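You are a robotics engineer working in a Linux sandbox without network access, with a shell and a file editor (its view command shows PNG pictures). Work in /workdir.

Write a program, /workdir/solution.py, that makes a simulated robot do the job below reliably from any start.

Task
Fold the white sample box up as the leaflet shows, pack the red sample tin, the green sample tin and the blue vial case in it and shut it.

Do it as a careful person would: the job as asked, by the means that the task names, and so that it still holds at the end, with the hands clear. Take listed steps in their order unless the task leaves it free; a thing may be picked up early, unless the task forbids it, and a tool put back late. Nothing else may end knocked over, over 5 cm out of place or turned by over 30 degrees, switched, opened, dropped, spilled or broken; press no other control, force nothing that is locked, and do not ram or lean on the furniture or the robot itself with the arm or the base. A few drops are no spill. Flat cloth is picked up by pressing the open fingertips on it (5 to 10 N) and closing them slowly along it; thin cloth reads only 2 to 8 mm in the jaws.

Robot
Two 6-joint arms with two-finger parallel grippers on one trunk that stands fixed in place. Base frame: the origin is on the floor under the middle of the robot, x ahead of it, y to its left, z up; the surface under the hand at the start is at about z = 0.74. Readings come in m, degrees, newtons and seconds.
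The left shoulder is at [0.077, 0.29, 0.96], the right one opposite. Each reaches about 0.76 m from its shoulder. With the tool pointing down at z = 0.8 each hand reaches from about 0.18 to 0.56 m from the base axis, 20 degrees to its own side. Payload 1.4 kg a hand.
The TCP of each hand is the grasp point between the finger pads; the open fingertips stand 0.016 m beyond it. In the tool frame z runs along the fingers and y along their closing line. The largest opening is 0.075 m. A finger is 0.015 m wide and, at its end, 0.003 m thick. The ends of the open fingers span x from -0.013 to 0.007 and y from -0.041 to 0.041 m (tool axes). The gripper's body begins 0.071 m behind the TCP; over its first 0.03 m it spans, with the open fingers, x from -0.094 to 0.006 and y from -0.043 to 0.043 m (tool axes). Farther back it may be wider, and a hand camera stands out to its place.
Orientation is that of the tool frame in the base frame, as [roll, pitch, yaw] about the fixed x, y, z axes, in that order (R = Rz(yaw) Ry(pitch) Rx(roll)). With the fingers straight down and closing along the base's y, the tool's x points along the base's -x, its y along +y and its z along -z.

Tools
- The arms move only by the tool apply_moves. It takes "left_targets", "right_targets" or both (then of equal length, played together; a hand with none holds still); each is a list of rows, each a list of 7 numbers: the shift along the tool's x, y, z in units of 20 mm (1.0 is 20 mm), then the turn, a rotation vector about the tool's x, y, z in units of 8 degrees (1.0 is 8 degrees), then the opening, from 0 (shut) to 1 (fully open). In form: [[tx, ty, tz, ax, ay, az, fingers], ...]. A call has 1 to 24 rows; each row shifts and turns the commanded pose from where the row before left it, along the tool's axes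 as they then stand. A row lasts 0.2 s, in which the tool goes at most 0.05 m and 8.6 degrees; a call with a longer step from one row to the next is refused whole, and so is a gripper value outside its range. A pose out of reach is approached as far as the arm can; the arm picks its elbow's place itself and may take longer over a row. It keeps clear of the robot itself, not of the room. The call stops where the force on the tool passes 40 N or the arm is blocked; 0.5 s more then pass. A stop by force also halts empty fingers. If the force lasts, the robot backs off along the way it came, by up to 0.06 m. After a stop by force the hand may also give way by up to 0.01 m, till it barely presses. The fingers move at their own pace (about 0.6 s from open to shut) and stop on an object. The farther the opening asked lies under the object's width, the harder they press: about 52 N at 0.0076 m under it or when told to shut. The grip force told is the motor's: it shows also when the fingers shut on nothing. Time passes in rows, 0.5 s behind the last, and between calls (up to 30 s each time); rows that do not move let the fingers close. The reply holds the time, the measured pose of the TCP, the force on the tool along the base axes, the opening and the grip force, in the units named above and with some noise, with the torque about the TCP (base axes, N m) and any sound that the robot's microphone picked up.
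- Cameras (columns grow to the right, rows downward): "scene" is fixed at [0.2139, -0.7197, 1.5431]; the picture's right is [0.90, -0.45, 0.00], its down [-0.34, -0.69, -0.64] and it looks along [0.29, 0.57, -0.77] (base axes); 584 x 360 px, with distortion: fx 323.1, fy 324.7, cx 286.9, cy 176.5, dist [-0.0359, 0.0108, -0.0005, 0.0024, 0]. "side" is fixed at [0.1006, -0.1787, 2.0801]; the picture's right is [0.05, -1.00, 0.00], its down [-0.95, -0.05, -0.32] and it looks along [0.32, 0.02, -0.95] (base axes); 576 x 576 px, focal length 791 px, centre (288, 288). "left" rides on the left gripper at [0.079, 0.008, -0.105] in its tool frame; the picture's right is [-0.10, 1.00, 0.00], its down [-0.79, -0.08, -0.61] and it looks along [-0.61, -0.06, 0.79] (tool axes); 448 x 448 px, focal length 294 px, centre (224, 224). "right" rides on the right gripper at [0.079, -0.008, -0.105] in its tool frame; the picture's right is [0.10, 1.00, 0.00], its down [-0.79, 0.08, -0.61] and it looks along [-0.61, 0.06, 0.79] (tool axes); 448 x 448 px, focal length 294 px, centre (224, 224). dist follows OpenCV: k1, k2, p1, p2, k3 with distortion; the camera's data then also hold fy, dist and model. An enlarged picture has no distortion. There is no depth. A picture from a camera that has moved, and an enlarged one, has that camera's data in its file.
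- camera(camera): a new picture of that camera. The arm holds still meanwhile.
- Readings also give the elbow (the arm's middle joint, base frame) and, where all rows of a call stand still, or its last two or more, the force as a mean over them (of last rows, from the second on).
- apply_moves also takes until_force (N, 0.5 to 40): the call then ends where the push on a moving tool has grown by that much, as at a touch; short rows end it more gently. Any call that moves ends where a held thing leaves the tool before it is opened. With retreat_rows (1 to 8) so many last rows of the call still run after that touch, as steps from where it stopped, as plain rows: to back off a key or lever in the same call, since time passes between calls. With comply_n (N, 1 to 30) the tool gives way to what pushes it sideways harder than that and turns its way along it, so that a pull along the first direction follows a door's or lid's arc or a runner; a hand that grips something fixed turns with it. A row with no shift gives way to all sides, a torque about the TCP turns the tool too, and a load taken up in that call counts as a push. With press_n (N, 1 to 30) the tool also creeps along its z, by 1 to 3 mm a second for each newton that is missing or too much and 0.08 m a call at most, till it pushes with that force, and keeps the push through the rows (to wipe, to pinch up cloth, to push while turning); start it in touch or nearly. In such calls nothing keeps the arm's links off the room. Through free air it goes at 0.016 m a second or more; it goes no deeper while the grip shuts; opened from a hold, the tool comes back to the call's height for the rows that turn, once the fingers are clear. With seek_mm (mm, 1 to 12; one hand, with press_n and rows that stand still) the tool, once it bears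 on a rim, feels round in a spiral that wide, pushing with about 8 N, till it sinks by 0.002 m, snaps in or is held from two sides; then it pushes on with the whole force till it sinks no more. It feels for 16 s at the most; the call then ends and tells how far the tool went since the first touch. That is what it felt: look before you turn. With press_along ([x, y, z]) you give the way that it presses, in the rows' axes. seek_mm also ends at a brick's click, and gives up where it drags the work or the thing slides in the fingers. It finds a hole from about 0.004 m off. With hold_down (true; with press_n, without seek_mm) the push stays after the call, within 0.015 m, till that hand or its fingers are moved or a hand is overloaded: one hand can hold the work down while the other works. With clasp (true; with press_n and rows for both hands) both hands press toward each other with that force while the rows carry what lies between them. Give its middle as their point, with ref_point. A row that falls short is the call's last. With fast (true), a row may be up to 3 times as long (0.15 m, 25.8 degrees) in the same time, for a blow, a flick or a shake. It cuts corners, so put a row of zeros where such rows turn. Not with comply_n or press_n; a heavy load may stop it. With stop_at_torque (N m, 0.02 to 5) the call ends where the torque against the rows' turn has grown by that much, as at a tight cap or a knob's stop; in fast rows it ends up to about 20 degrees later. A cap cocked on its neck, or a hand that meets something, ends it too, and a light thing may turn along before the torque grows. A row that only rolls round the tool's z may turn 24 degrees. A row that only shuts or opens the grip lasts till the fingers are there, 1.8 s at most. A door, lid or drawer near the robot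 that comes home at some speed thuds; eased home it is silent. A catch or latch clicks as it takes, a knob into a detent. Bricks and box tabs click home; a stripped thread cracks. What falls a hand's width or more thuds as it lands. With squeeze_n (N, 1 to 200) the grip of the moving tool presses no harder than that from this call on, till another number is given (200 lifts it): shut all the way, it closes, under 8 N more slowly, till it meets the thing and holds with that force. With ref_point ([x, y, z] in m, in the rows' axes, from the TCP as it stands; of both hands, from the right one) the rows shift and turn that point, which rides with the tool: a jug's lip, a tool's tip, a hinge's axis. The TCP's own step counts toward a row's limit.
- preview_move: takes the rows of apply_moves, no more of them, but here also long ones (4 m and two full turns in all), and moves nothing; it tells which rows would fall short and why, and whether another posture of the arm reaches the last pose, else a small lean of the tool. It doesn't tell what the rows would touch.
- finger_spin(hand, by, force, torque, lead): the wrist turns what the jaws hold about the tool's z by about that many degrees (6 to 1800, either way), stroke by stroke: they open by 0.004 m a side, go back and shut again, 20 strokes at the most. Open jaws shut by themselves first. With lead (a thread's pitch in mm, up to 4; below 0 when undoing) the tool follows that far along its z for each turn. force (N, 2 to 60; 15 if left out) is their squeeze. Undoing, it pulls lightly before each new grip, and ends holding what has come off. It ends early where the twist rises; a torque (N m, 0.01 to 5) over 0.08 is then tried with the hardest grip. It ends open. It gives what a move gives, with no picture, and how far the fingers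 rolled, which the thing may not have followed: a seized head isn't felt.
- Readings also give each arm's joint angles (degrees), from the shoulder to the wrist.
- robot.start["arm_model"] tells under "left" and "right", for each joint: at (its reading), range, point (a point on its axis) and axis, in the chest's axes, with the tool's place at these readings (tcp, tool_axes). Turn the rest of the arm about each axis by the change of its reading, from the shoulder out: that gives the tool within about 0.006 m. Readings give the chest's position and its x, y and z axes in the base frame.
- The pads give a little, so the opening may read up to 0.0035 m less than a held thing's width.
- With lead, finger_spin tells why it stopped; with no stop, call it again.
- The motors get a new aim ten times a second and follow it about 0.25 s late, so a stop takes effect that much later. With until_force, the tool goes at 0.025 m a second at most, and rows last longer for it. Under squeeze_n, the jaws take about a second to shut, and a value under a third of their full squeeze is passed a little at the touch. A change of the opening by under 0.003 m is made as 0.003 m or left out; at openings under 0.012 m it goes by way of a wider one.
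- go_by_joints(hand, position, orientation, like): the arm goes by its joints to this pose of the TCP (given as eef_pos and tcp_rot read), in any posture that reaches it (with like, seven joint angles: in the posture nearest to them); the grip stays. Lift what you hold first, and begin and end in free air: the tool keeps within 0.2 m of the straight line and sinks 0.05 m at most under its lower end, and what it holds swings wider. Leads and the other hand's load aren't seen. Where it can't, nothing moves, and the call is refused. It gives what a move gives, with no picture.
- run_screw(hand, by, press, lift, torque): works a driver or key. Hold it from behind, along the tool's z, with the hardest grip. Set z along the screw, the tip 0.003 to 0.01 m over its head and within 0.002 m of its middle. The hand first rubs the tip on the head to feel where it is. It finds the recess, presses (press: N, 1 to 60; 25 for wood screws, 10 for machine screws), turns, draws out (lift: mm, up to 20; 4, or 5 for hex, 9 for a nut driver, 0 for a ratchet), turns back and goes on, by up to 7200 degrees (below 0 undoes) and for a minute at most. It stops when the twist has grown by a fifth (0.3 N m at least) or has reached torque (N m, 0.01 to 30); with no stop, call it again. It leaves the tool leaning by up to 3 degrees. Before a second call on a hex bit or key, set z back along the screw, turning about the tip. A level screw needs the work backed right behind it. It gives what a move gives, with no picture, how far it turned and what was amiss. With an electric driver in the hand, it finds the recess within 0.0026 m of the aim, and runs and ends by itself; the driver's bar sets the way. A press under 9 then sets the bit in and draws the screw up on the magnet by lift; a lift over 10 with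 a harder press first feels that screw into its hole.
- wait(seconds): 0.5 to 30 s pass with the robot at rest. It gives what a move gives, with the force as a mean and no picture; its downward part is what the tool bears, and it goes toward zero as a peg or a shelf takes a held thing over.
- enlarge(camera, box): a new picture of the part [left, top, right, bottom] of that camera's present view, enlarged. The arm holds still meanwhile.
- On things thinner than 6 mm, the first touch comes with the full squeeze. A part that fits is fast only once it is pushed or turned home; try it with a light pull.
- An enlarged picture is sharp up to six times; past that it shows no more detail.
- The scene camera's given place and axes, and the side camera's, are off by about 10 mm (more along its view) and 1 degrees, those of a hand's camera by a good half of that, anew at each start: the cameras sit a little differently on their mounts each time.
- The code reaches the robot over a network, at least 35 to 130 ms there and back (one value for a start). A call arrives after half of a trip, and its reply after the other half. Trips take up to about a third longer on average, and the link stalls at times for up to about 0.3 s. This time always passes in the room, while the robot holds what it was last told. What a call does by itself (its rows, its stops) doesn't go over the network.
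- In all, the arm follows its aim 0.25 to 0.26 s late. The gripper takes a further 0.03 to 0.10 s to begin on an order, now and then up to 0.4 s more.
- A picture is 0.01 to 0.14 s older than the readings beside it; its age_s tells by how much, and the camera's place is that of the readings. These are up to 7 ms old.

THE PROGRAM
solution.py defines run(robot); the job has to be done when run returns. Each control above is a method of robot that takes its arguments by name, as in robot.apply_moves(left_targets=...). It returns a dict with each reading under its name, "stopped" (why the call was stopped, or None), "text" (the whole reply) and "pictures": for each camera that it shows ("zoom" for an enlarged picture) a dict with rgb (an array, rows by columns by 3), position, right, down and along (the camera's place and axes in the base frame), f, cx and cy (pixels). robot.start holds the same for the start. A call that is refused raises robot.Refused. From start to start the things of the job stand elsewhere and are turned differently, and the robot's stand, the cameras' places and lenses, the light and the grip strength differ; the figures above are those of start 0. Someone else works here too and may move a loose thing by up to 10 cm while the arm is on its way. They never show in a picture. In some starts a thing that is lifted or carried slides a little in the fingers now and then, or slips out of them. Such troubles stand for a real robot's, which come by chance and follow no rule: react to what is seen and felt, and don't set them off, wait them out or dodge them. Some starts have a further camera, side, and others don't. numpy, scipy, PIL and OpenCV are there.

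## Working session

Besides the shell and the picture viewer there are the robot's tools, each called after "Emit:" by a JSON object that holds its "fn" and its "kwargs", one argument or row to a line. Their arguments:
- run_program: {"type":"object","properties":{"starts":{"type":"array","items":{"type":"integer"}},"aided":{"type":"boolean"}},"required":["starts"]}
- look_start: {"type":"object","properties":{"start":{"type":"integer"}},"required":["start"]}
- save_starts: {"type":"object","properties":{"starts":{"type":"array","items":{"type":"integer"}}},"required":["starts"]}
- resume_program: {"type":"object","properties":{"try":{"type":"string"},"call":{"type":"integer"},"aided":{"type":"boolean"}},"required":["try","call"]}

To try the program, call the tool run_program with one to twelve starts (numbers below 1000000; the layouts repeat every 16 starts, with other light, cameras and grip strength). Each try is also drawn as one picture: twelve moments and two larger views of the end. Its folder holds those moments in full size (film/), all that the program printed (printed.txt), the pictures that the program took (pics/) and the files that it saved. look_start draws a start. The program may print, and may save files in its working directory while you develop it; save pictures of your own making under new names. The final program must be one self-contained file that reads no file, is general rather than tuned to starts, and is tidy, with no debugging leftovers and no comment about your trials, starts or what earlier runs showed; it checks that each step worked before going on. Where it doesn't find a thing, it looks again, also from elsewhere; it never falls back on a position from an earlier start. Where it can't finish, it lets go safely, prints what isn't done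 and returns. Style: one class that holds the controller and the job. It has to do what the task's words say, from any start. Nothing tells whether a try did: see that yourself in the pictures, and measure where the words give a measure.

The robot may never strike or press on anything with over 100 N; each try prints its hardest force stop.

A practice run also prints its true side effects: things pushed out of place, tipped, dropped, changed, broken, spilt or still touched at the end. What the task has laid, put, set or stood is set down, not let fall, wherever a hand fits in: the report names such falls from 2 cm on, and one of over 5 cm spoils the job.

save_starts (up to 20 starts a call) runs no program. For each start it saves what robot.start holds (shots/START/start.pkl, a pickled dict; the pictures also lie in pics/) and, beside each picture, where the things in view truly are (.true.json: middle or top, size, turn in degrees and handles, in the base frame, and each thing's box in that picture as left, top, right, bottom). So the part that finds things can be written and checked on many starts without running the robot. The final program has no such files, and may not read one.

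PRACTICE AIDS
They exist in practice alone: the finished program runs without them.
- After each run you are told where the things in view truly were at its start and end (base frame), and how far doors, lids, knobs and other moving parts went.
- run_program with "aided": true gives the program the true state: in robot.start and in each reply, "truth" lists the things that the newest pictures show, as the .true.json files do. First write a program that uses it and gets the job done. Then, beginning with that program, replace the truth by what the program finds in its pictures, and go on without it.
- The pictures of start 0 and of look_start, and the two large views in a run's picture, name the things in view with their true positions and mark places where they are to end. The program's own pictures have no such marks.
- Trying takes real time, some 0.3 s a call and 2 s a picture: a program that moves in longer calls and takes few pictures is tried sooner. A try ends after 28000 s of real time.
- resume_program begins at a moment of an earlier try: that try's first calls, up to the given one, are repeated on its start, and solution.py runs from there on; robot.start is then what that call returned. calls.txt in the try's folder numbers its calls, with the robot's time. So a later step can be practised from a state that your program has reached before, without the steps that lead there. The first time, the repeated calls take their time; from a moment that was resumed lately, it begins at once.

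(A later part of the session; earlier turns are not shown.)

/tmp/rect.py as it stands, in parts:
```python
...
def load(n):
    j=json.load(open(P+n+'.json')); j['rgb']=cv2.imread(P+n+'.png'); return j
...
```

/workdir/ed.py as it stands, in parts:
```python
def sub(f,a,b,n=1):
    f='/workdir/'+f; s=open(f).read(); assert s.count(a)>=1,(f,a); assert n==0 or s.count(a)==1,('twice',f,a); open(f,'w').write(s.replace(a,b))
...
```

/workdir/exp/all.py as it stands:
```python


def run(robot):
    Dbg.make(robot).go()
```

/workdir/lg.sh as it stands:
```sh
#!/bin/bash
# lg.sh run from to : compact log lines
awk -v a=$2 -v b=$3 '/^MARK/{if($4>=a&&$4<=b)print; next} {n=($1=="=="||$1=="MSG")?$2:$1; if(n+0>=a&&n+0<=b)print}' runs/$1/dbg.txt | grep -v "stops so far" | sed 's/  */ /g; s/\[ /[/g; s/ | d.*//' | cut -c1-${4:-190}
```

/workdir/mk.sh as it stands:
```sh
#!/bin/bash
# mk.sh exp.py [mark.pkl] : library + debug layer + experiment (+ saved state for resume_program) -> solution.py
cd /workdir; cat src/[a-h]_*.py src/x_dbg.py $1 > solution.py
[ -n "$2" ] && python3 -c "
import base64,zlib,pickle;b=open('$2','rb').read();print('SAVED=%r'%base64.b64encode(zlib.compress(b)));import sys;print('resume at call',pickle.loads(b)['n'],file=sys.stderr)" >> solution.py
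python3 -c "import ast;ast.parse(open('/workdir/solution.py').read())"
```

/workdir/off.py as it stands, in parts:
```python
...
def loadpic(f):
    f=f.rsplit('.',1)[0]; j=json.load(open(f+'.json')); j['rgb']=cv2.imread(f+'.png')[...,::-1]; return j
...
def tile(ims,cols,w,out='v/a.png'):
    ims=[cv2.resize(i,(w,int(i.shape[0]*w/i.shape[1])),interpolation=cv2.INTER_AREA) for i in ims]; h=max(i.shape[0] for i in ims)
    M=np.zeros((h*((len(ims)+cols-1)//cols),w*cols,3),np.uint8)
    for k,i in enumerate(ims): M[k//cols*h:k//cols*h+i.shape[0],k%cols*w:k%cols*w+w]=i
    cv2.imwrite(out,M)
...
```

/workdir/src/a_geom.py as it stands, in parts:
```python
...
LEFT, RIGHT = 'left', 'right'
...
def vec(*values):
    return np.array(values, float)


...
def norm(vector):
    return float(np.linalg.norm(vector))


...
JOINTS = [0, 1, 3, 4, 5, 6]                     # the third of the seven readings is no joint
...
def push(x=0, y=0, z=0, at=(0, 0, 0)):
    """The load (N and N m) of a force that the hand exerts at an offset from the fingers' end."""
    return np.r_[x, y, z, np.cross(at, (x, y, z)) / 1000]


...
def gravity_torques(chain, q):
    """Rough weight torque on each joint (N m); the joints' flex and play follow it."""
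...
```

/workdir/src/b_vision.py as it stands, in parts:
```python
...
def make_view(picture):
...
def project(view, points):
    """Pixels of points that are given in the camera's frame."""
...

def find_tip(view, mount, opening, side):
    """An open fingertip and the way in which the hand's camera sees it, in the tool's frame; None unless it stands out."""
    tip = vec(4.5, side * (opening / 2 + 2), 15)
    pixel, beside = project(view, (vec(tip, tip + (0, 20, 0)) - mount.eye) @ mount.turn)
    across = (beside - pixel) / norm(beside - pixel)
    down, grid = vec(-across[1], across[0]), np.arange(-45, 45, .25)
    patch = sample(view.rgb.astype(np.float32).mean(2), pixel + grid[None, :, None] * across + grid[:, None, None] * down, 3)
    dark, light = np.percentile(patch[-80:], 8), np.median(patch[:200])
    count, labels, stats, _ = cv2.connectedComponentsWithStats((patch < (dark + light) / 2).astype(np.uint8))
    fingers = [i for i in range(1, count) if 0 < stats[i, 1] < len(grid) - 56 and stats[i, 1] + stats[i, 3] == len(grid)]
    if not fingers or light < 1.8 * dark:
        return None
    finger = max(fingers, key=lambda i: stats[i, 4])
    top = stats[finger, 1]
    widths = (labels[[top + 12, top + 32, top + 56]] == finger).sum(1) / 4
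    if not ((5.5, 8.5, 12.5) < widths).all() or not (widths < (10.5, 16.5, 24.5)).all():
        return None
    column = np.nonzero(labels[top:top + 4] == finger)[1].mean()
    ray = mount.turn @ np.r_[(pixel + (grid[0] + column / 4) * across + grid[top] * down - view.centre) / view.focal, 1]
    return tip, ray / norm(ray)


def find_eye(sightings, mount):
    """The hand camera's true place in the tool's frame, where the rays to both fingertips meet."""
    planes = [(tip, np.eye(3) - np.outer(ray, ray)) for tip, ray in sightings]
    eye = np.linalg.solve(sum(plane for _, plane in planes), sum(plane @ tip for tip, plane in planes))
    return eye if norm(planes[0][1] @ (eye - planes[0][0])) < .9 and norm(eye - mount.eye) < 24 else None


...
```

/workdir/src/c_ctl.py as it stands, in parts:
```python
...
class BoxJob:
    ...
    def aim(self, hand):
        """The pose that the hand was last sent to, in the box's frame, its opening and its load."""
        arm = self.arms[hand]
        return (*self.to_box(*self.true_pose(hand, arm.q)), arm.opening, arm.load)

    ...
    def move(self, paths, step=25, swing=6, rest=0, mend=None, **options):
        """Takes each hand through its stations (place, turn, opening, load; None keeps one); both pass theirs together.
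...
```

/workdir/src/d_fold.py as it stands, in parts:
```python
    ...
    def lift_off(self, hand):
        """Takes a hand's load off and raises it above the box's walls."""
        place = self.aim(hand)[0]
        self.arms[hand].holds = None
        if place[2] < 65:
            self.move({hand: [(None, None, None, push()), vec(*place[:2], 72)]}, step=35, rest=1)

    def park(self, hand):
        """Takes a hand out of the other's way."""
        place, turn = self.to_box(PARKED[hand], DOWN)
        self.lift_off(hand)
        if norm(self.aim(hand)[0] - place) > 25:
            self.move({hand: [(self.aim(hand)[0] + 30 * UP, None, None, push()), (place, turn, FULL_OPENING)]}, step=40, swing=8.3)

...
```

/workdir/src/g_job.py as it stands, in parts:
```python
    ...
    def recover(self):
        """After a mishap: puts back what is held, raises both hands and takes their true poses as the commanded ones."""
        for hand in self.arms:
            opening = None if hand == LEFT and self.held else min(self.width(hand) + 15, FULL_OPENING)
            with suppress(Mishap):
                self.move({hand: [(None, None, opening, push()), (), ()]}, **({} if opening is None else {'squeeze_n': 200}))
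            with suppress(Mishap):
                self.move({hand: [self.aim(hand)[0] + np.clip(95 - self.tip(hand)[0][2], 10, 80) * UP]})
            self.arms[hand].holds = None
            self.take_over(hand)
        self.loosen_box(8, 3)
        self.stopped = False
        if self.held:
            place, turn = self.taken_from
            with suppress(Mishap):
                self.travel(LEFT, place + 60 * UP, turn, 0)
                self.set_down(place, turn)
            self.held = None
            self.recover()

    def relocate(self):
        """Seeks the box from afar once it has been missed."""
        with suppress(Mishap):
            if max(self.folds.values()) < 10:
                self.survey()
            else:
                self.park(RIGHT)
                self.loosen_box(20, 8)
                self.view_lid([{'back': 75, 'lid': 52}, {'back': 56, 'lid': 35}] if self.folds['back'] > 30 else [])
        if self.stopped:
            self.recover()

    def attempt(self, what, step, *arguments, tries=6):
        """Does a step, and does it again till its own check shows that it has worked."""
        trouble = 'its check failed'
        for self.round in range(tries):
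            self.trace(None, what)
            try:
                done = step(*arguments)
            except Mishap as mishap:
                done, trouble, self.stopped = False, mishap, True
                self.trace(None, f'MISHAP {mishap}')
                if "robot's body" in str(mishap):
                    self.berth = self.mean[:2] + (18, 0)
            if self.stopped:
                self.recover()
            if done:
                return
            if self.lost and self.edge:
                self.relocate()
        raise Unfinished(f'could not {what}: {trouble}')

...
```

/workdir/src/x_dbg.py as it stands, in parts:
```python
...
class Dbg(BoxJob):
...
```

```bash
cd /workdir; cat src/f_items.py
```

```text
    # ------------------------------------------------------------ the items

    def note_items(self, view, turn, eye):
        """Notes where the items lie that a picture shows; turn and eye are its camera's in the base frame."""
        seen = {}
        for name in ITEMS:
            found = find_item(view, name, turn, eye - self.mean[2] * UP)
            if found and 200 < found.place[0] < 750 and -450 < found.place[1] < 430:
                seen[name] = found
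                old = self.items.get(name)
                if old is None or found.misfit < 3 or norm(found.place - old.place) > 60:
                    self.items[name] = found
        self.trace(LEFT, seen)
        return seen

    def see_items(self):
        view, q = self.snap(LEFT)
        return self.note_items(view, *self.camera_pose(LEFT, q))

    def seek(self, names):
        """Looks for items from one place after another, and lastly with the fixed cameras."""
        for name in names:
            self.items.pop(name, None)
        for vantage in VANTAGES:
            self.travel(LEFT, *self.to_box(vantage, tool(0, 10)), FULL_OPENING)
            self.see_items()
            if all(name in self.items and self.items[name].misfit < 3 for name in names):
                return True
        for view in self.fixed_views():
            if any(name not in self.items for name in names):
                self.note_items(view, view.turn, view.eye)
        return all(name in self.items for name in names)

    def item_place(self, name):
        """Where an item lies in the box's frame, and its outline there."""
        found = self.items[name]
        place, turn = self.to_box(vec(*found.place[:2], self.mean[2]), rz(found.yaw))
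        return place, place[:2] + ITEMS[name].outline @ turn[:2, :2].T

    def in_box(self, name):
        return self.folds['front'] > 60 and (np.abs(self.item_place(name)[0][:2]) < 80).all()

    def packed(self, name):
        """Whether an item lies flat on the box's floor, clear of where the wings and the flap come down."""
        outline, found = self.item_place(name)[1], self.items[name]
        return (np.abs(outline + (0, 2)) < (72, 64)).all() and found.misfit < 3 and found.place[2] < 11

    def clearance(self, name, points):
        """How far points in the box's frame stay from the other items."""
        outlines = [self.item_place(other)[1].astype(np.float32) for other in self.items if other != name]
        return min((-cv2.pointPolygonTest(outline, tuple(map(float, point[:2])), True) for outline in outlines for point in points),
                   default=99)

    def grasp_for(self, name):
        """The best place, turn and opening for taking an item from straight above; None if it is too far for that."""
        item, place, best = ITEMS[name], self.item_place(name)[0], (-np.inf, None)
        if item.outline is RIM:
            yaws = np.arange(-90, 91, 15)
        else:
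            yaws = (self.items[name].yaw - self.mean[3]) % 180 + vec(0, -180)
        for yaw in yaws:
            for opening in (FULL_OPENING, item.width + 12):
                fingers = np.array([place + rz(yaw) @ vec(x, side * (opening / 2 + y), 0)
                                    for side in (1, -1) for x in (-7, 20) for y in (0, 9)])
                room = self.clearance(name, fingers)
                if self.in_box(name):
                    room = min(room, (vec(85, 75) - 10 - np.abs(fingers[:, :2])).min())
                merit = min(room, 8) + opening / 30 - abs(yaw + self.mean[3]) / 60
                if merit > best[0] and self.leeway(LEFT, (place, tool(yaw)), (place + 70 * UP, tool(yaw))) > 3:
                    best = merit, (place + (1 + CARD * self.in_box(name)) * UP, tool(yaw), opening)
        return best[1]

    def touch_for(self, name):
        """The place, turn and opening for setting the fingertips on the top of an item, however far it lies."""
        place, way = self.item_place(name)[0] + ITEM_HEIGHT * UP, self.items[name].place[:2] - SHOULDER
        toward = np.degrees(np.arctan2(way[1], way[0])) - self.mean[3]
        turns = [tool(toward + 75, lean, toward) for lean in range(10, 61, 5)]
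        return place, next((turn for turn in turns if self.leeway(LEFT, (place, turn), (place + 65 * UP, turn)) > 5), turns[-1]), 0

    def hover(self, name):
        """Brings the open hand over an item and looks, till the item lies where it was believed to."""
        for _ in range(5):
            if name not in self.items and not self.seek([name]):
                break
            before = self.items[name]
            place, turn, _ = self.grasp_for(name) or self.touch_for(name)
            self.travel(LEFT, place + 65 * UP, turn, FULL_OPENING)
            found = self.see_items().get(name)
            if found is None:
                del self.items[name]
                continue
            self.items[name] = found
            turned = 0 if ITEMS[name].outline is RIM else abs((found.yaw - before.yaw + 90) % 180 - 90)
            if norm((found.place - before.place)[:2]) < (22 if found.misfit < 3 else 6) and turned < 25:
                return
        raise Mishap(f'the {name} is not found')

    def waiting_spot(self, name, poses, sliding=False):
        """A spot (base frame) within reach that is clear of the other items and of the box at these poses."""
        start, (radius, reach) = self.items[name].place[:2], (25, 460) if ITEMS[name].outline is RIM else (40, 420)

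        def merit(spot):
            way = np.linspace(start, spot, 12)[1:] if sliding else spot[None]
            room = self.clearance(name, self.to_box(flat(way, TABLE), DOWN)[0]) - radius
            cost = norm(spot - start) / 60 if sliding else spot[0] / 60 - spot[1] / 30
            return 3 * min(room - 22, 0) + 3 * min(self.room_left(spot, poses) - radius, 0) - cost

        return max((vec(x, y) for x in np.arange(max(self.edge + 14 + radius, 280), 600, 8) for y in range(WAITING_ROW, 120, -15)
                    if norm(vec(x, y) - SHOULDER) < reach), key=merit)

    def room_left(self, point, poses):
        """How far a point (base frame) stays from the room that the box takes up at these poses."""
        room = ROOM if self.folds['front'] < 60 else np.minimum(ROOM, np.float32((180, 130)))
        return min(-cv2.pointPolygonTest(room, tuple(map(float, (point - pose[:2]) @ rz(pose[2])[:2, :2])), True) for pose in poses)

    def draw_near(self, name, poses):
        """Slides an item that is too far to be grasped to a waiting spot, under the shut fingertips."""
        place, turn, _ = self.touch_for(name)
        spot = self.waiting_spot(name, poses, sliding=True)
        goal = self.to_box(vec(*spot, self.mean[2] + ITEM_HEIGHT), DOWN)[0]
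        along = (goal - place) / norm(goal - place)
        self.move({LEFT: [(place + 40 * UP, turn, 0), place + 20 * UP, *landing(place, push(z=-10))]}, step=12)
        self.trace(LEFT, 'on item')
        if self.tip(LEFT)[0][2] > 7:
            self.move({LEFT: [(None, None, None, push(*(4 * along[:2]), -10)), goal]}, step=14, rest=1)
            self.trace(LEFT, 'drawn')
            reached = self.tip(LEFT)[0]
            self.move({LEFT: [(vec(*reached[:2], ITEM_HEIGHT), None, None, push(z=-5))]})
            self.items[name].place = self.to_base(reached, DOWN)[0] * (1, 1, 0)
        self.lift_off(LEFT)

    def pick(self, name):
        """Takes the item under the open hand and lifts it just clear of the others."""
        place, turn, opening = self.grasp_for(name)
        self.move({LEFT: [(place + 45 * UP, turn, opening), place + 25 * UP, *landing(place, push(z=-3))]}, step=12, rest=1)
        self.clench(LEFT, 0, 40)
        self.trace(LEFT, 'picked')
        if not self.has(name):
            self.move({LEFT: [(None, None, opening), (), ()]}, squeeze_n=200)
            self.lift_off(LEFT)
            return False
        self.held, self.taken_from = name, (place, turn)
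        self.move({LEFT: [(None, None, None, push()), place + 28 * UP]}, step=12)
        return True

    def has(self, name):
        return abs(self.width(LEFT) - ITEMS[name].width + 1) < 6 and self.grip(LEFT) > 10

    def set_down(self, place, turn):
        """Lowers the held item till it stands, lets go of it and raises the hand; False if it has slipped out."""
        name, kept = self.held, self.has(self.held)
        if kept:
            self.move({LEFT: [(place + 26 * UP, turn), place + 16 * UP, *landing(place, push(z=-3))]}, step=10, rest=1)
            self.trace(LEFT, 'set down')
            kept = self.has(name)
        self.held = None
        place, turn = self.aim(LEFT)[:2]
        self.move({LEFT: [(None, None, ITEMS[name].width + 9, push()), (), (), place + 14 * UP, place + 32 * UP,
                          (vec(*place[:2], 72), None)]}, step=14, squeeze_n=200)
        self.move({LEFT: [(None, None, FULL_OPENING)]}, rest=2)
        self.items[name].place = self.to_base(place, turn)[0] * (1, 1, 0)
        if name not in self.see_items():
            del self.items[name]
        return kept

    def clear_away(self, name, poses):
        """Sees to it that an item lies out of the way of the box at these poses."""
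        def clear():
            return min(self.room_left(point, poses) for point in self.items[name].place[:2]
                       + ITEMS[name].outline @ rz(self.items[name].yaw)[:2, :2].T) > 0

        if name in self.items and clear():
            return True
        self.hover(name)
        if clear():
            return True
        if self.grasp_for(name) is None:
            self.draw_near(name, poses)
            self.hover(name)
        elif self.pick(name):
            goal, turn = self.to_box(vec(*self.waiting_spot(name, poses), self.mean[2] + 1), DOWN)
            self.move({LEFT: [(goal + 28 * UP, turn)]}, rest=1)
            self.set_down(goal, turn)
        return name in self.items and clear()

    def pack(self, name):
        """Sets an item down on its spot in the box."""
        item = ITEMS[name]
        self.hover(name)
        if self.packed(name) and norm(self.item_place(name)[0][:2] - item.spot) < 12:
            return True
        if self.grasp_for(name) is None:
            self.draw_near(name, [self.mean[[0, 1, 3]]])
            self.hover(name)
        if self.grasp_for(name) is None or not self.pick(name):
            return False
        start, spot = self.aim(LEFT)[0], vec(*item.spot, CARD + 1)
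        turn, halfway = tool(item.yaw), tool((item.yaw + rotvec(self.aim(LEFT)[1] @ DOWN)[2]) / 2)
        before = vec(spot[0], 145, 28) if start[1] > 145 else start
        self.move({LEFT: [(before, halfway), vec(*before[:2], 61), (vec(*spot[:2], 61), turn)]}, rest=2)
        if self.has(name):
            fit, arm = self.look(LEFT), self.arms[LEFT]
            if not fit.good:    # more of the box shows from over its front wall
                self.loosen_box(10, 3)
                fit = self.approach(LEFT, vec(0, 60, 85), turn, 0)
                self.move({LEFT: [vec(*spot[:2], 61)]}, rest=1)
            found = find_item(fit.view, name, DOWN @ arm.mount.turn, DOWN @ (arm.eye - TIP))
            self.trace(LEFT, {name: found})
            if found and found.misfit < 3:
                spot = spot - turn @ DOWN @ vec(np.clip(found.place[0], -15, 15), 0, 0)
            self.move({LEFT: [vec(*spot[:2], 58)]})
        kept = self.set_down(spot, turn)
        self.loosen_box(4, 1.5)
        return kept and name in self.items and self.packed(name)
```

```bash
cd /workdir; ./lg.sh 076_start5 0 36 160; ls runs/076_start5/pics | head -30; cat mont.py; cat rl.py
```

```text
== 2 t=2 find the blank
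7 look r ok 183 - 1 dp [-2.6 3.1 -1.3] dr [0. -0.2 -0.5] 
== 10 t=15 MISHAP the camera does not make out its fingertips
== 16 t=21 find the blank
21 look r ok 209 - 13 dp [-1.5 2.3 -0.5] dr [0.1 -0. 1.2] 
== 24 t=35 MISHAP the camera does not make out its fingertips
== 30 t=41 find the blank
35 look r ok 222 - 0 dp [-1.6 1.2 0.1] dr [0.1 -0. 0.7] 
edge 272.4258655075433 route namespace(first='far side', second='near side', straight=array([404., -58., 0.]), bench=array([390., -8., 0.]), nearer=array([404.,
 [461.5, -256.7, 0.3],
 [444. , -256.7, 0.3],
 [426.5, -256.7, 0.3],
 [409. , -256.7, 0.3],
 [409. , -231.4, 0.3],
 [409. , -206. , 0.3],
 [409. , -180.7, 0.3],
 [409. , -155.3, 0.3],
 [409. , -130. , 0.3],
 [408. , -115.6, 0.3],
 [407. , -101.2, 0.2],
 [406. , -86.8, 0.1],
 [405. , -72.4, 0.1],
 [404. , -58. , 0. ],
 [401.2, -48. , 0. ],
 [398.4, -38. , 0. ],
 [395.6, -28. , 0. ],
 [392.8, -18. , 0. ],
 [390. , -8. , 0. ]]))
000_left.json
000_left.png
000_right.json
000_right.png
000_scene.json
000_scene.png
000_side.json
000_side.png
003_side.json
003_side.png
004_scene.json
004_scene.png
008_right.json
008_right.png
012_left.json
012_left.png
020_side.json
020_side.png
021_scene.json
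021_scene.png
025_right.json
025_right.png
029_left.json
029_left.png
037_side.json
037_side.png
038_scene.json
038_scene.png
042_right.json
042_right.png
import sys
from PIL import Image, ImageDraw
out=sys.argv[1]; cols=int(sys.argv[2]); w=int(sys.argv[3]); fs=sys.argv[4:]
ims=[Image.open(f).convert('RGB') for f in fs]
ims=[i.resize((w,int(i.height*w/i.width)),Image.LANCZOS) for i in ims]
h=max(i.height for i in ims)
M=Image.new('RGB',(w*cols,h*((len(ims)+cols-1)//cols)))
for k,i in enumerate(ims):
    ImageDraw.Draw(i).text((3,3),fs[k].split('/')[-1],fill=(255,255,0))
    M.paste(i,(k%cols*w,k//cols*h))
M.save(out)
"re-run saved looks: from rl import *; s,f=relook('075_start10',362)"
exec(open('/workdir/off.py').read())
import re as _re
def saved(run,n):
    h,loose,guesses,d,state=pickle.load(open(f'runs/{run}/look{n:03d}.pkl','rb'))
    s=BoxJob.__new__(BoxJob); s.__dict__.update(d); s.state=state
    P=loadpic(f'runs/{run}/pics/{picfor(run,n)}'); s.call=lambda c,**k:{'pictures':{h:P}}
    return s,h,loose,guesses
def relook(run,n,**k):
    s,h,loose,guesses=saved(run,n); p0=s.tip(h)[0]; f=s.look(h,loose,guesses,**k); f.dp=s.tip(h)[0]-p0; f.loose=loose or {}
    return s,f
def draw(f,mask=False):
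    im=np.ascontiguousarray(f.view.rgb[...,::-1]).copy()
    if mask: im[f.view.dark>0]=(im[f.view.dark>0]*.6+(70,0,0)).astype(np.uint8)
    im=cv2.resize(im,None,fx=2,fy=2,interpolation=cv2.INTER_CUBIC)
    for pts,col,r in ((f.found.expected,(0,0,255),6),(f.found.pixels,(0,255,0),4)):
        for u in pts: cv2.circle(im,tuple(int(round(a)) for a in ((u+.5)*2-.5)*4),r,col,-1,cv2.LINE_AA,2)
    return im
```

```bash
cd /workdir; ls runs/076_start5/pics/*left.png | head -4; ls runs/076_start8/pics/*left.png | head -4; python3 mont.py /tmp/m.png 4 400 $(ls runs/076_start5/pics/*left.png | head -4) $(ls runs/076_start8/pics/*left.png | head -4)
```

```text
runs/076_start5/pics/000_left.png
runs/076_start5/pics/012_left.png
runs/076_start5/pics/029_left.png
runs/076_start5/pics/046_left.png
runs/076_start8/pics/000_left.png
runs/076_start8/pics/012_left.png
runs/076_start8/pics/029_left.png
runs/076_start8/pics/046_left.png
```

View /tmp/m.png

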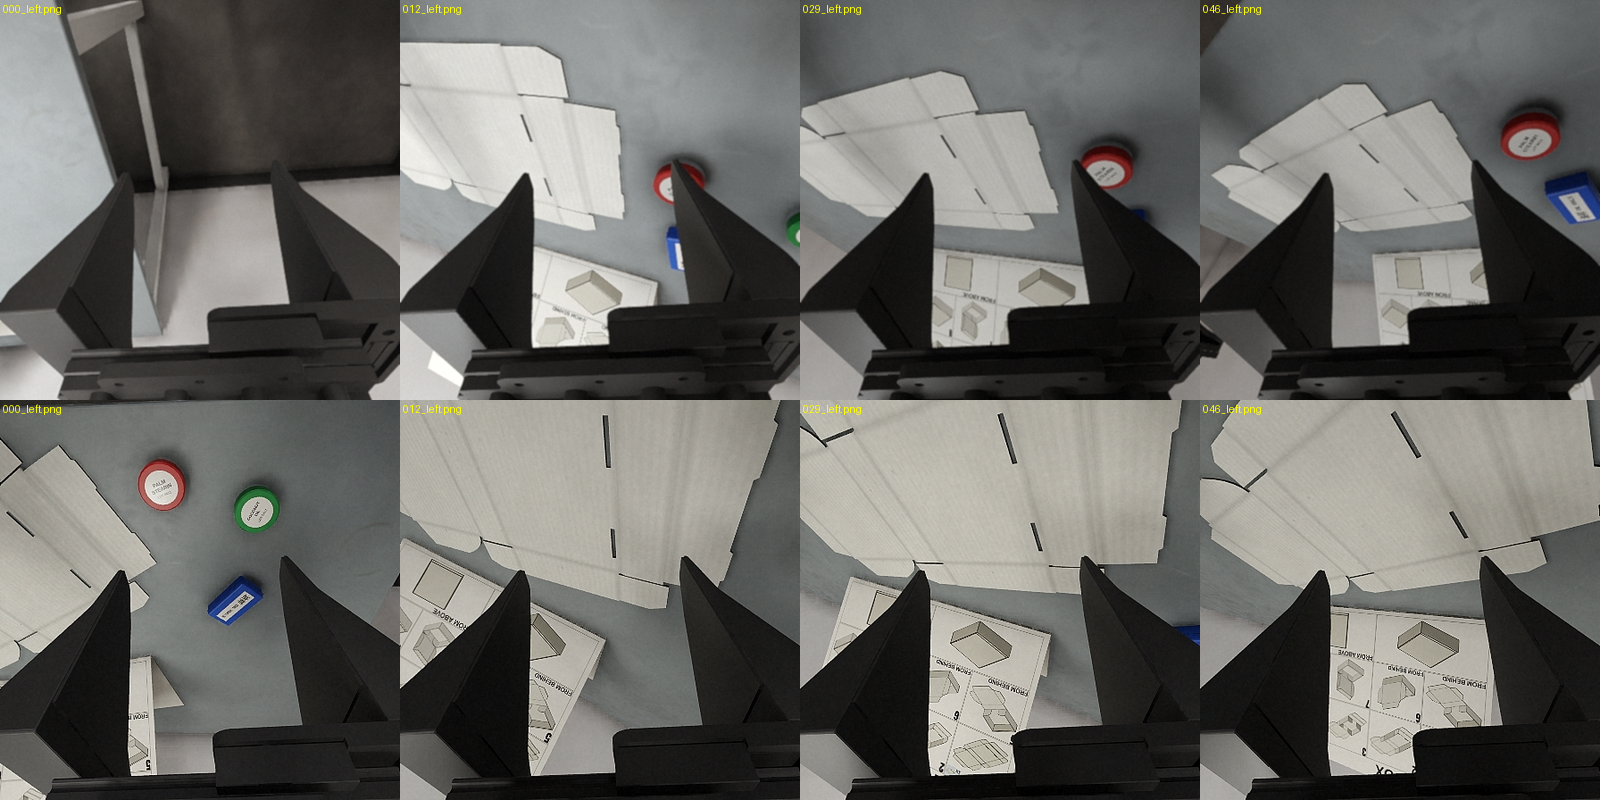

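```bash
cd /workdir; cat off.py; cat > /tmp/t1.py <<'E'
exec(open('/workdir/off.py').read())
import glob,json
for run in ('076_start8','076_start5'):
    lk=sorted(glob.glob(f'runs/{run}/look*.pkl'))[-1]
    h,loose,guesses,d,state=pickle.load(open(lk,'rb'))
    m=d['arms']['left'].mount; print('eye',d['arms']['left'].eye-m.eye)
    for p in sorted(glob.glob(f'runs/{run}/pics/*left.png'))[:4]:
        v=make_view(loadpic(p))
        t=[find_tip(v,m,75,s) for s in (-1,1)]
        o=[None if x is None else np.round(project(v,x[1]@m.turn*100),1) for x in t]
        e=None
        if all(t):
            planes=[(tip,np.eye(3)-np.outer(ray,ray)) for tip,ray in t]
            eye=np.linalg.solve(sum(pl for _,pl in planes),sum(pl@tip for tip,pl in planes)); e=(round(norm(planes[0][1]@(eye-planes[0][0])),2),np.round(eye-m.eye,1))
        print(p[-12:],o,e)
E
python3 /tmp/t1.py
```

```text
import os,sys,glob,pickle,json
os.chdir('/workdir')
exec(''.join(open(_f).read() for _f in sorted(glob.glob('src/[a-h]_*.py'))))
np.set_printoptions(precision=1,suppress=True,linewidth=200)
def loadpic(f):
    f=f.rsplit('.',1)[0]; j=json.load(open(f+'.json')); j['rgb']=cv2.imread(f+'.png')[...,::-1]; return j
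LAY=np.load('layouts.npy')
def tile(ims,cols,w,out='v/a.png'):
    ims=[cv2.resize(i,(w,int(i.shape[0]*w/i.shape[1])),interpolation=cv2.INTER_AREA) for i in ims]; h=max(i.shape[0] for i in ims)
    M=np.zeros((h*((len(ims)+cols-1)//cols),w*cols,3),np.uint8)
    for k,i in enumerate(ims): M[k//cols*h:k//cols*h+i.shape[0],k%cols*w:k%cols*w+w]=i
    cv2.imwrite(out,M)
ST=pickle.load(open('shots/1/start.pkl','rb'))
CH={h:make_chain(ST['arm_model'][h],vec(*ST['chest position'])) for h in (LEFT,RIGHT)}
def reach(h,box,p,T,q=None):
    "joint angles and the least margin to a limit (deg); box=(x,y,yaw)"
    B=rz(box[2]); P=vec(box[0],box[1],740)+B@p; T=B@T; c=CH[h]
    q,m=inverse(c,P-T@TIP,T,c.at if q is None else q,30)
    if m>1 or q[2]<2: return q,-99
    return q,min((q-c.range[0]).min(),(c.range[1]-q).min(),(q[2]-25)/2)
exec(open('src/x_dbg.py').read())
def offline(run, mark, pic, call=None):
    "a Dbg whose camera gives that picture"
    s=Dbg.__new__(Dbg); s.__dict__.update(pickle.load(open(f'runs/{run}/mark_{mark}.pkl','rb')))
    P=loadpic(f'runs/{run}/pics/{pic}'); h=pic.split('_')[1]; a=s.arms[h]; v=make_view(P); T=v.turn@a.mount.turn.T; tcp=v.eye-T@a.mount.eye
    q=inverse(a.chain,tcp,T,a.q,5)[0]; q7=np.zeros(7); q7[JOINTS]=q
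    s.state={h+'_eef_pos':tcp/1000,h+'_tcp_rot':Rotation.from_matrix(T).as_euler('xyz',degrees=True),h+'_joint angles':q7,h+'_width':a.opening/1000}
    s.call=lambda c,**k:{'pictures':{h:P}}
    return s,h
def picfor(run,n):
    "the picture file that camera call n gave"
    c=[int(l.split()[0]) for l in open(f'runs/{run}/calls.txt') if l.split()[-1] in('camera','enlarge')]
    f=sorted(os.path.basename(x) for x in glob.glob(f'runs/{run}/pics/*.png') if not os.path.basename(x).startswith('000'))
    return f[c.index(n)-len(c)]
eye [-11.7  -1.9  10.2]
000_left.png [None, array([319. , 173.7])] None
012_left.png [None, array([319.2, 174.2])] None
029_left.png [None, None] None
046_left.png [array([134.2, 190.1]), array([319.3, 174.2])] (0.02, array([-11.6,  -1.8,  10.1]))
eye [-4.1 -0.7  0.4]
000_left.png [None, None] None
012_left.png [array([140. , 193.3]), None] None
029_left.png [array([139.9, 193.3]), None] None
046_left.png [array([139.9, 193.1]), array([307.7, 178.6])] (0.06, array([-4. , -0.7,  0.2]))
```

```bash
cd /workdir; cat ed.py; cp -r src old/v076; cat > /tmp/e1.py <<'E'
exec(open('/workdir/ed.py').read())
import re
p='/workdir/src/b_vision.py' if 'def find_tip' in open('/workdir/src/b_vision.py').read() else '/workdir/src/a_geom.py'
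s=open(p).read()
a=s.index("    dark, light = np.percentile(patch[-80:], 8)"); b=s.index("def find_eye")
new='''    dark = np.percentile(patch[-80:], 8)
    for light in np.percentile(patch[:200], (50, 25, 8)):   # what lies behind the tip may be the darker part of the patch
        count, labels, stats, _ = cv2.connectedComponentsWithStats((patch < (dark + light) / 2).astype(np.uint8))
        fingers = [i for i in range(1, count) if 0 < stats[i, 1] < len(grid) - 56 and stats[i, 1] + stats[i, 3] == len(grid)]
        if not fingers or light < 1.8 * dark:
            continue
        finger = max(fingers, key=lambda i: stats[i, 4])
        top = stats[finger, 1]
        widths = (labels[[top + 12, top + 32, top + 56]] == finger).sum(1) / 4
        if ((5.5, 8.5, 12.5) < widths).all() and (widths < (10.5, 16.5, 24.5)).all():
            column = np.nonzero(labels[top:top + 4] == finger)[1].mean()
            ray = mount.turn @ np.r_[(pixel + (grid[0] + column / 4) * across + grid[top] * down - view.centre) / view.focal, 1]
            return tip, ray / norm(ray)
    return None


'''
open(p,'w').write(s[:a]+new+s[b:])
E
python3 /tmp/e1.py; cat > /tmp/t2.py <<'E'
exec(open('/workdir/off.py').read())
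bad=0;n=0;none=0;errs=[]
for run in sorted(glob.glob('runs/07[0-6]_*')):
    lks=sorted(glob.glob(f'{run}/look*.pkl'))
    if len(lks)<6: continue
    h,loose,guesses,d,state=pickle.load(open(lks[-1],'rb'))
    o=[]
    for hand in (LEFT,RIGHT):
        a=d['arms'][hand]; m=a.mount
        if a.eye is None: continue
        for p in sorted(glob.glob(f'{run}/pics/*{hand}.png'))[:3]:
            v=make_view(loadpic(p)); c=''
            for s in (-1,1):
                t=find_tip(v,m,75,s); n+=1
                if t is None: none+=1; c+='-'; continue
                e=norm((np.eye(3)-np.outer(t[1],t[1]))@(a.eye-t[0])); errs.append(e); c+='+' if e<.8 else f'({e:.1f})'
            o.append(c)
    print(run[5:],*o)
print(n,none,np.percentile(errs,[50,90,99]).round(2))
E
python3 /tmp/t2.py
```

```text
def sub(f,a,b,n=1):
    f='/workdir/'+f; s=open(f).read(); assert s.count(a)>=1,(f,a); assert n==0 or s.count(a)==1,('twice',f,a); open(f,'w').write(s.replace(a,b))
def between(f,a,b,new):
    f='/workdir/'+f; s=open(f).read(); i=s.index(a); j=s.index(b,i) if b else len(s); open(f,'w').write(s[:i]+new+s[j:])
070_start0 ++ ++ ++ ++ ++ ++
070_start13 +- +- ++ ++ ++ ++
070_start2 +- ++ ++ ++ ++ ++
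070_start4 ++ +- (0.8)+ ++ ++ ++
070_start8 ++ ++ ++ -+ ++ ++
070_start9 ++ ++ ++
071_start0 -- (19.4)- -- -- -- --
073_start12 +- ++ ++ ++ ++ ++
073_start2 +- ++ ++ ++ ++ ++
073_start4 ++ +- (0.8)+ ++ ++ ++
073_start7 ++ ++ ++ ++ ++ +-
073_start8 ++ ++ ++ -+ ++ ++
073_start9 +- -+ ++ ++ ++ +-
074_start9 -- -- -- -(12.1) +- +-
075_start0 ++ ++ (0.8)+ ++ ++ ++
075_start1 ++ ++ ++ +- ++ +-
075_start10 ++ ++ ++ ++ +(9.7) +(15.5)
075_start3 ++ ++ ++ ++ ++ ++
075_start5 ++ ++ ++
075_start6 +- ++ ++ ++ ++ ++
076_start0 ++ ++ ++ ++ ++ ++
076_start11 ++ ++ ++ ++ ++ ++
076_start14 ++ ++ ++ ++ ++ ++
076_start15 ++ ++ ++ ++ ++ ++
076_start5 -- ++ +- ++ ++ ++
076_start8 ++ ++ ++ -+ ++ ++
300 40 [ 0.2  0.4 10.7]
```

```bash
cd /workdir; cat > /tmp/t3.py <<'E'
exec(open('/workdir/off.py').read())
run='runs/075_start10'
h,loose,guesses,d,state=pickle.load(open(sorted(glob.glob(f'{run}/look*.pkl'))[-1],'rb'))
a=d['arms'][RIGHT]; m=a.mount; ims=[]
for p in sorted(glob.glob(f'{run}/pics/*right.png'))[:3]:
    v=make_view(loadpic(p)); im=np.ascontiguousarray(v.rgb[...,::-1]).copy()
    for s in (-1,1):
        t=find_tip(v,m,75,s); u=project(v,t[1]@m.turn*100); cv2.circle(im,tuple(u.round().astype(int).tolist()),2,(0,0,255),-1)
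    ims.append(im)
tile(ims,3,448)
E
python3 /tmp/t3.py
```

```text
(no output)
```

View /workdir/v/a.png

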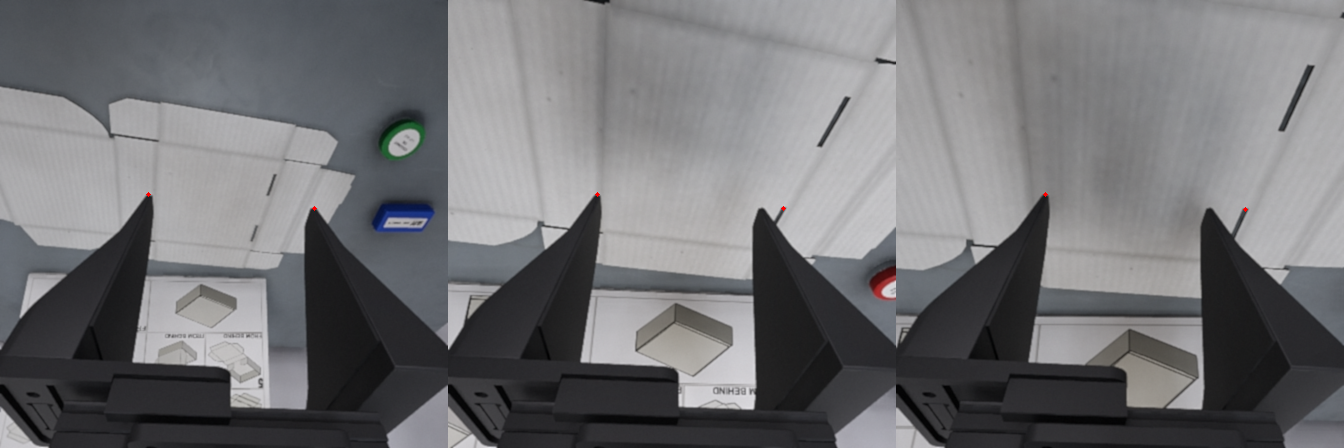

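```bash
cd /workdir; cat > /tmp/e2.py <<'E'
exec(open('/workdir/ed.py').read())
f='src/b_vision.py' if 'def find_tip' in open('/workdir/src/b_vision.py').read() else 'src/a_geom.py'
sub(f,"widths = (labels[[top + 12, top + 32, top + 56]] == finger).sum(1) / 4","widths = np.array([np.ptp(np.flatnonzero(labels[top + row] == finger)) + 1 for row in (12, 32, 56)]) / 4")
sub('src/d_fold.py','''        place = self.aim(hand)[0]
        self.arms[hand].holds = None
        if place[2] < 65:
            self.move({hand: [(None, None, None, push()), vec(*place[:2], 72)]}, step=35, rest=1)
''','''        place, other = self.aim(hand)[0], self.aim(RIGHT)[0]
        self.arms[hand].holds = None
        if place[2] < 65:
            paths = {hand: [(None, None, None, push()), vec(*place[:2], 72)]}
            if hand == LEFT and other[2] > 65 and norm((other - place)[:2]) < 150:    # the right forearm lies over the left wrist
                paths[RIGHT] = [other + (0, -50, 0)]
            self.move(paths, step=35, rest=1)
''')
sub('src/g_job.py','''        for hand in self.arms:
            opening = None if''','''        for hand in (RIGHT, LEFT):
            opening = None if''')
sub('src/g_job.py','''                if "robot's body" in str(mishap):
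                    self.berth = self.mean[:2] + (18, 0)
            if self.stopped:
                self.recover()
''','''                if "robot's body" in str(mishap):
                    self.berth = self.mean[:2] + (18, 0)
            if self.stopped:
                self.recover()
                if 'other arm' in str(trouble):
                    self.part_arms()
''')
sub('src/g_job.py','''    def relocate(self):''','''    def part_arms(self):
        """Parks both hands, whichever can get away first."""
        for hand in (RIGHT, LEFT, RIGHT):
            try:
                self.park(hand)
            except Mishap:
                self.recover()

    def relocate(self):''')
E
python3 /tmp/e2.py; python3 /tmp/t2.py | grep -v "^07[14]" | tail -22; ./lg.sh 076_start11 66 68; grep -n "" runs/076_start11/calls.txt | sed -n 64,72p; python3 - <<'E'
import pickle
exec(open('/workdir/off.py').read())
s=Dbg.__new__(Dbg); s.__dict__.update(pickle.load(open('runs/076_start11/mark_8.pkl','rb'))); s.state=s.state0
print(s.aim(LEFT)[0],s.aim(RIGHT)[0],s.mean[:4]); print({k:v for k,v in s.state.items() if 'elbow' in k or 'joint' in k})
E
```

```text
070_start4 ++ +- (0.8)+ ++ ++ ++
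070_start8 ++ ++ ++ -+ ++ ++
070_start9 ++ ++ ++
073_start12 +- ++ ++ ++ ++ ++
073_start2 +- ++ ++ ++ ++ ++
073_start4 ++ +- (0.8)+ ++ ++ ++
073_start7 ++ ++ ++ ++ ++ +-
073_start8 ++ ++ ++ -+ ++ ++
073_start9 +- -+ ++ ++ ++ +-
075_start0 ++ ++ (0.8)+ ++ ++ ++
075_start1 ++ ++ ++ +- ++ +-
075_start10 ++ ++ ++ ++ +- +-
075_start3 ++ ++ ++ ++ ++ +-
075_start5 ++ ++ ++
075_start6 +- ++ ++ ++ ++ ++
076_start0 ++ ++ ++ ++ ++ ++
076_start11 ++ ++ ++ ++ ++ ++
076_start14 ++ ++ ++ ++ +- ++
076_start15 ++ ++ ++ ++ ++ ++
076_start5 -- ++ +- ++ ++ ++
076_start8 ++ ++ +- -+ ++ ++
300 44 [0.2 0.4 0.8]
67 look r ok 163 - 2 dp [-3.1 1.2 0.3] dr [0.3 0. -0.8] ns=90(21, 0) nfe=-30(0, 0) nbe=-37(16, 1)
MARK 8 call 67 t=129
== 67 t=129 set the box straight nbe=-37 nfe=-37
 MSG 68 left hand out of reach, approached as far as the arm can: row 6 (row 6: the arm would meet the other arm; short by 0.013 m and 0.0 degrees)
== 68 t=131 MISHAP a move was cut short (left hand out of reach, approached as far as the arm can: row 6 (row 6: the arm would meet the other arm; short by 0.013 m and 0.0 degrees)) nbe=-37 
64:64 119.6 s apply_moves
65:65 124.2 s apply_moves
66:66 128.8 s apply_moves
67:67 128.9 s camera
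68:68 131.4 s apply_moves
69:69 132.7 s apply_moves
70:70 133.5 s apply_moves
71:71 134.3 s go_by_joints
72:72 135.5 s apply_moves
[-1.6 60.1  4. ] [-12.8 -41.9  88.2] [ 408.5 -142.1  740.6    6.5]
{'left_joint angles': [40.9, 49.4, 0.0, 91.9, 7.4, 78.9, 47.7], 'left_elbow': [0.227, 0.1561, 1.1319], 'right_joint angles': [27.3, 22.3, 0.0, 109.3, 37.0, 92.8, -63.9], 'right_elbow': [0.1669, -0.2451, 1.2039], "right joints allow a turn about the tool's z of": [190.0, -50.0]}
```

```bash
cd /workdir; ./mk.sh exp/all.py runs/076_start11/mark_8.pkl
```

```text
resume at call 67
```

Emit:
{"fn": "resume_program", "kwargs": {
  "try": "076_start11",
  "call": 67,
  "aided": true
}}

```text
start 11: the program ran to its end; ended at 961 s after 404 calls; force stops 0; side effects: none; picture: runs/077_start11/film.png
truly, at the start (base frame, m): white sample box middle [0.468, -0.182, 0.741], turned -175.0 degrees; red sample tin middle [0.405, 0.253, 0.75], turned 163.0 degrees; white sample box inside top [0.468, -0.183, 0.743], turned -175.0 degrees; green sample tin middle [0.517, 0.145, 0.75], turned 66.0 degrees; blue vial case middle [0.623, 0.126, 0.75], turned 121.0 degrees; white sample box right front ear middle [0.348, -0.084, 0.741], turned to -0.0 degrees (shut 90.0, open 0.0); white sample box right side middle [0.357, -0.191, 0.741], turned to 0.0 degrees (shut 90.0, open 0.0); white sample box front wall middle [0.459, -0.076, 0.741], turned to -0.0 degrees (shut 90.0, open 0.0); white sample box wall top middle [0.457, -0.048, 0.741], turned to -0.0 degrees (shut 90.0, open 0.0); white sample box inner wall middle [0.454, -0.021, 0.741], turned to 0.0 degrees (shut 90.0, open 0.0); white sample box right back ear middle [0.367, -0.297, 0.741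], turned to 0.0 degrees (shut 90.0, open 0.0); white sample box back wall middle [0.477, -0.288, 0.741], turned to -0.0 degrees (shut 90.0, open 0.0); white sample box left front ear middle [0.57, -0.065, 0.741], turned to -0.0 degrees (shut 90.0, open 0.0); white sample box left side middle [0.579, -0.172, 0.741], turned to 0.0 degrees (shut 90.0, open 0.0); white sample box right lid wing middle [0.386, -0.4, 0.741], turned to 0.0 degrees (shut 90.0, open 0.0)
truly, at the end (base frame, m): white sample box middle [0.401, -0.007, 0.741], turned 180.0 degrees; red sample tin middle [0.37, 0.025, 0.753], turned 73.0 degrees; green sample tin middle [0.373, -0.033, 0.753], turned -18.0 degrees; blue vial case middle [0.436, 0.006, 0.753], turned 90.0 degrees; white sample box wall top middle [0.402, 0.072, 0.791], turned to 89.1 degrees (shut 90.0, open 0.0); white sample box lid flap middle [0.402, 0.063, 0.771], turned to 87.1 degrees (shut 90.0, open 0.0); white sample box front wall middle [0.402, 0.075, 0.766], turned to 89.4 degrees (shut 90.0, open 0.0); white sample box inner wall middle [0.402, 0.068, 0.766], turned to 90.2 degrees (shut 90.0, open 0.0); white sample box left front ear middle [0.459, 0.071, 0.766], turned to 89.6 degrees (shut 90.0, open 0.0); white sample box lid middle [0.401, -0.014, 0.791], turned to 92.4 degrees (shut 90.0, open 0.0); white sample box right lid wing middle [0.321, -0.01, 0.772], turned to 94.9 degrees (shut 90.0, open 0.0); white sample box left lid wing middle [0.481, -0.011, 0.772], turned to 97.2 degrees (shut 90.0, open 0.0); white sample box right side middle [0.315, -0.006, 0.766], turned to 90.5 degrees (shut 90.0, open 0.0); white sample box left side middle [0.488, -0.007, 0.766], turned to 90.3 degrees (shut 90.0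, open 0.0); white sample box back wall middle [0.401, -0.09, 0.766], turned to 87.4 degrees (shut 90.0, open 0.0); white sample box right back ear middle [0.342, -0.085, 0.766], turned to 89.6 degrees (shut 90.0, open 0.0)
truly, parts that move: white sample box right front ear turns from 90 (shut) to 0 (open) degrees: -0 at the start, -72.3 to 154.7 on the way, 89.6 at the end; white sample box right side turns from 90 (shut) to 0 (open) degrees: 0 at the start, 0 to 159.1 on the way, 90.5 at the end; white sample box front wall turns from 90 (shut) to 0 (open) degrees: -0 at the start, -0.7 to 90.7 on the way, 89.4 at the end; white sample box wall top turns from 90 (shut) to 0 (open) degrees: -0 at the start, -2.4 to 90.1 on the way, 89.1 at the end; white sample box inner wall turns from 90 (shut) to 0 (open) degrees: 0 at the start, -0.1 to 139 on the way, 90.2 at the end; white sample box right back ear turns from 90 (shut) to 0 (open) degrees: 0 at the start, -72.2 to 160 on the way, 89.6 at the end; white sample box back wall turns from 90 (shut) to 0 (open) degrees: -0 at the start, -1.4 to 90.5 on the way, 87.4 at the end; white sample box left front ear turns from 90 (shut) to 0 (open) degrees: -0 at the start, -75.4 to 153.9 on the way, 89.6 at the end
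  97 break the crease of the far side MISHAP the box is not where it was
  103 again: break the crease of the far side
DONE t=953 back=87 fw=97 flap=87 lid=92 nw=95 | d [16.7 -1.1 -4.9 0.6] t0
```

```bash
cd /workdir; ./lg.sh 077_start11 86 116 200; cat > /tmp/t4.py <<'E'
exec(open('/workdir/rl.py').read())
import sys
run='077_start11'
for f in sorted(glob.glob(f'runs/{run}/look*.pkl')):
    n=int(f[-7:-4])
    if 86<=n<=116:
        h,loose,guesses,d,state=pickle.load(open(f,'rb')); a=d['arms'][h]; q=vec(*state[h+'_joint angles'])[JOINTS]
        print(n,h,q,np.round(gravity_torques(a.chain,q),2).tolist(),a.drag)
E
python3 /tmp/t4.py
```

```text
86 look r ok 97 - 2 dp [-0.8 0.1 -0.2] dr [0. 0. -0.1] nw=25(47, 0)
MARK 11 call 86 t=168
== 86 t=168 draw the box within reach nbe=-37 nfe=-37 nw=25
MARK 12 call 86 t=168
== 86 t=168 break the crease of the far side nbe=-37 nfe=-37 nw=25
88 look r ok 178 - 1 dp [-6.2 -4.5 -2.7] dr [-0.4 0.8 -0. ] fs=-1(39, 0)
92 bite far side 54 0 -2.0 r [107.2 -41.5 -4.2] e [-5.8 3.5 -6.4] r [0.8 1.7 0.2] F [4.7 3.5 19. ] w 45.5 g 12 nbe=-37
94 roll r [92.6 -43.3 15.5] e [-9.9 1.7 -5.4] r [-0.3 1.5 0.9] F [-3.2 0.2 14.8] w 35.1 g 0 fs=2 nbe=-37
97 look r BAD 26 - 152 dp [0.2 0.2 0.1] dr [0. -0. -0.] fs=10(0, 39)
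== 97 t=192 MISHAP the box is not where it was fs=3 nbe=-37
== 103 t=199 break the crease of the far side fs=3 nbe=-37
105 look r ok 124 - 70 dp [13.4 9.4 2.8] dr [0.6 -0.3 -0.2] fs=15(35, 4)
109 bite far side 46 8 -2.0 r [114.3 -45.5 -1.4] e [1. -0.3 -3.6] r [-0.8 -0.4 0.4] F [2.8 1.1 19.9] w 37.4 g 3 fbe=1 nbe=-37
112 look r ok 177 - 3 dp [-7.6 -9.4 -1.7] dr [-0.4 0.1 -0. ] fs=2(39, 0)
114 look r ok 173 - 7 dp [-1.2 -1.5 -1. ] dr [-0.2 0.1 -0.1] fs=3(39, 0)
86 right [ 15.9   5.1 138.7  29.7  91.1 -74.7] [0.0, 4.65, 3.94, 0.25, -0.03, 0.0] [ 1. -1.  1. -1.  1.  1.]
88 right [ 28.8  65.9  35.9  74.9  89.4 -61.8] [0.0, 12.31, 4.98, 0.16, -0.01, 0.0] [ 1. -1.  1. -1. -1.  1.]
97 right [ 28.5  72.3  25.8  77.6  89.6 -62.3] [0.0, 12.64, 4.99, 0.19, -0.02, 0.0] [-1.  1. -1.  1. -1. -1.]
105 right [ 25.7  64.2  44.2  66.4  82.3 -64.5] [0.0, 12.25, 5.02, 0.21, 0.06, 0.0] [-1.  1.  1. -1. -1. -1.]
112 right [ 26.3  57.4  53.9  62.8  82.7 -64.2] [0.0, 11.77, 5.01, 0.23, 0.05, 0.0] [ 1. -1. -1.  1. -1.  1.]
114 right [ 26.7  60.2  50.7  62.9  83.1 -63.7] [0.0, 11.99, 5.02, 0.24, 0.05, 0.0] [ 1.  1.  1. -1.  1.  1.]
```

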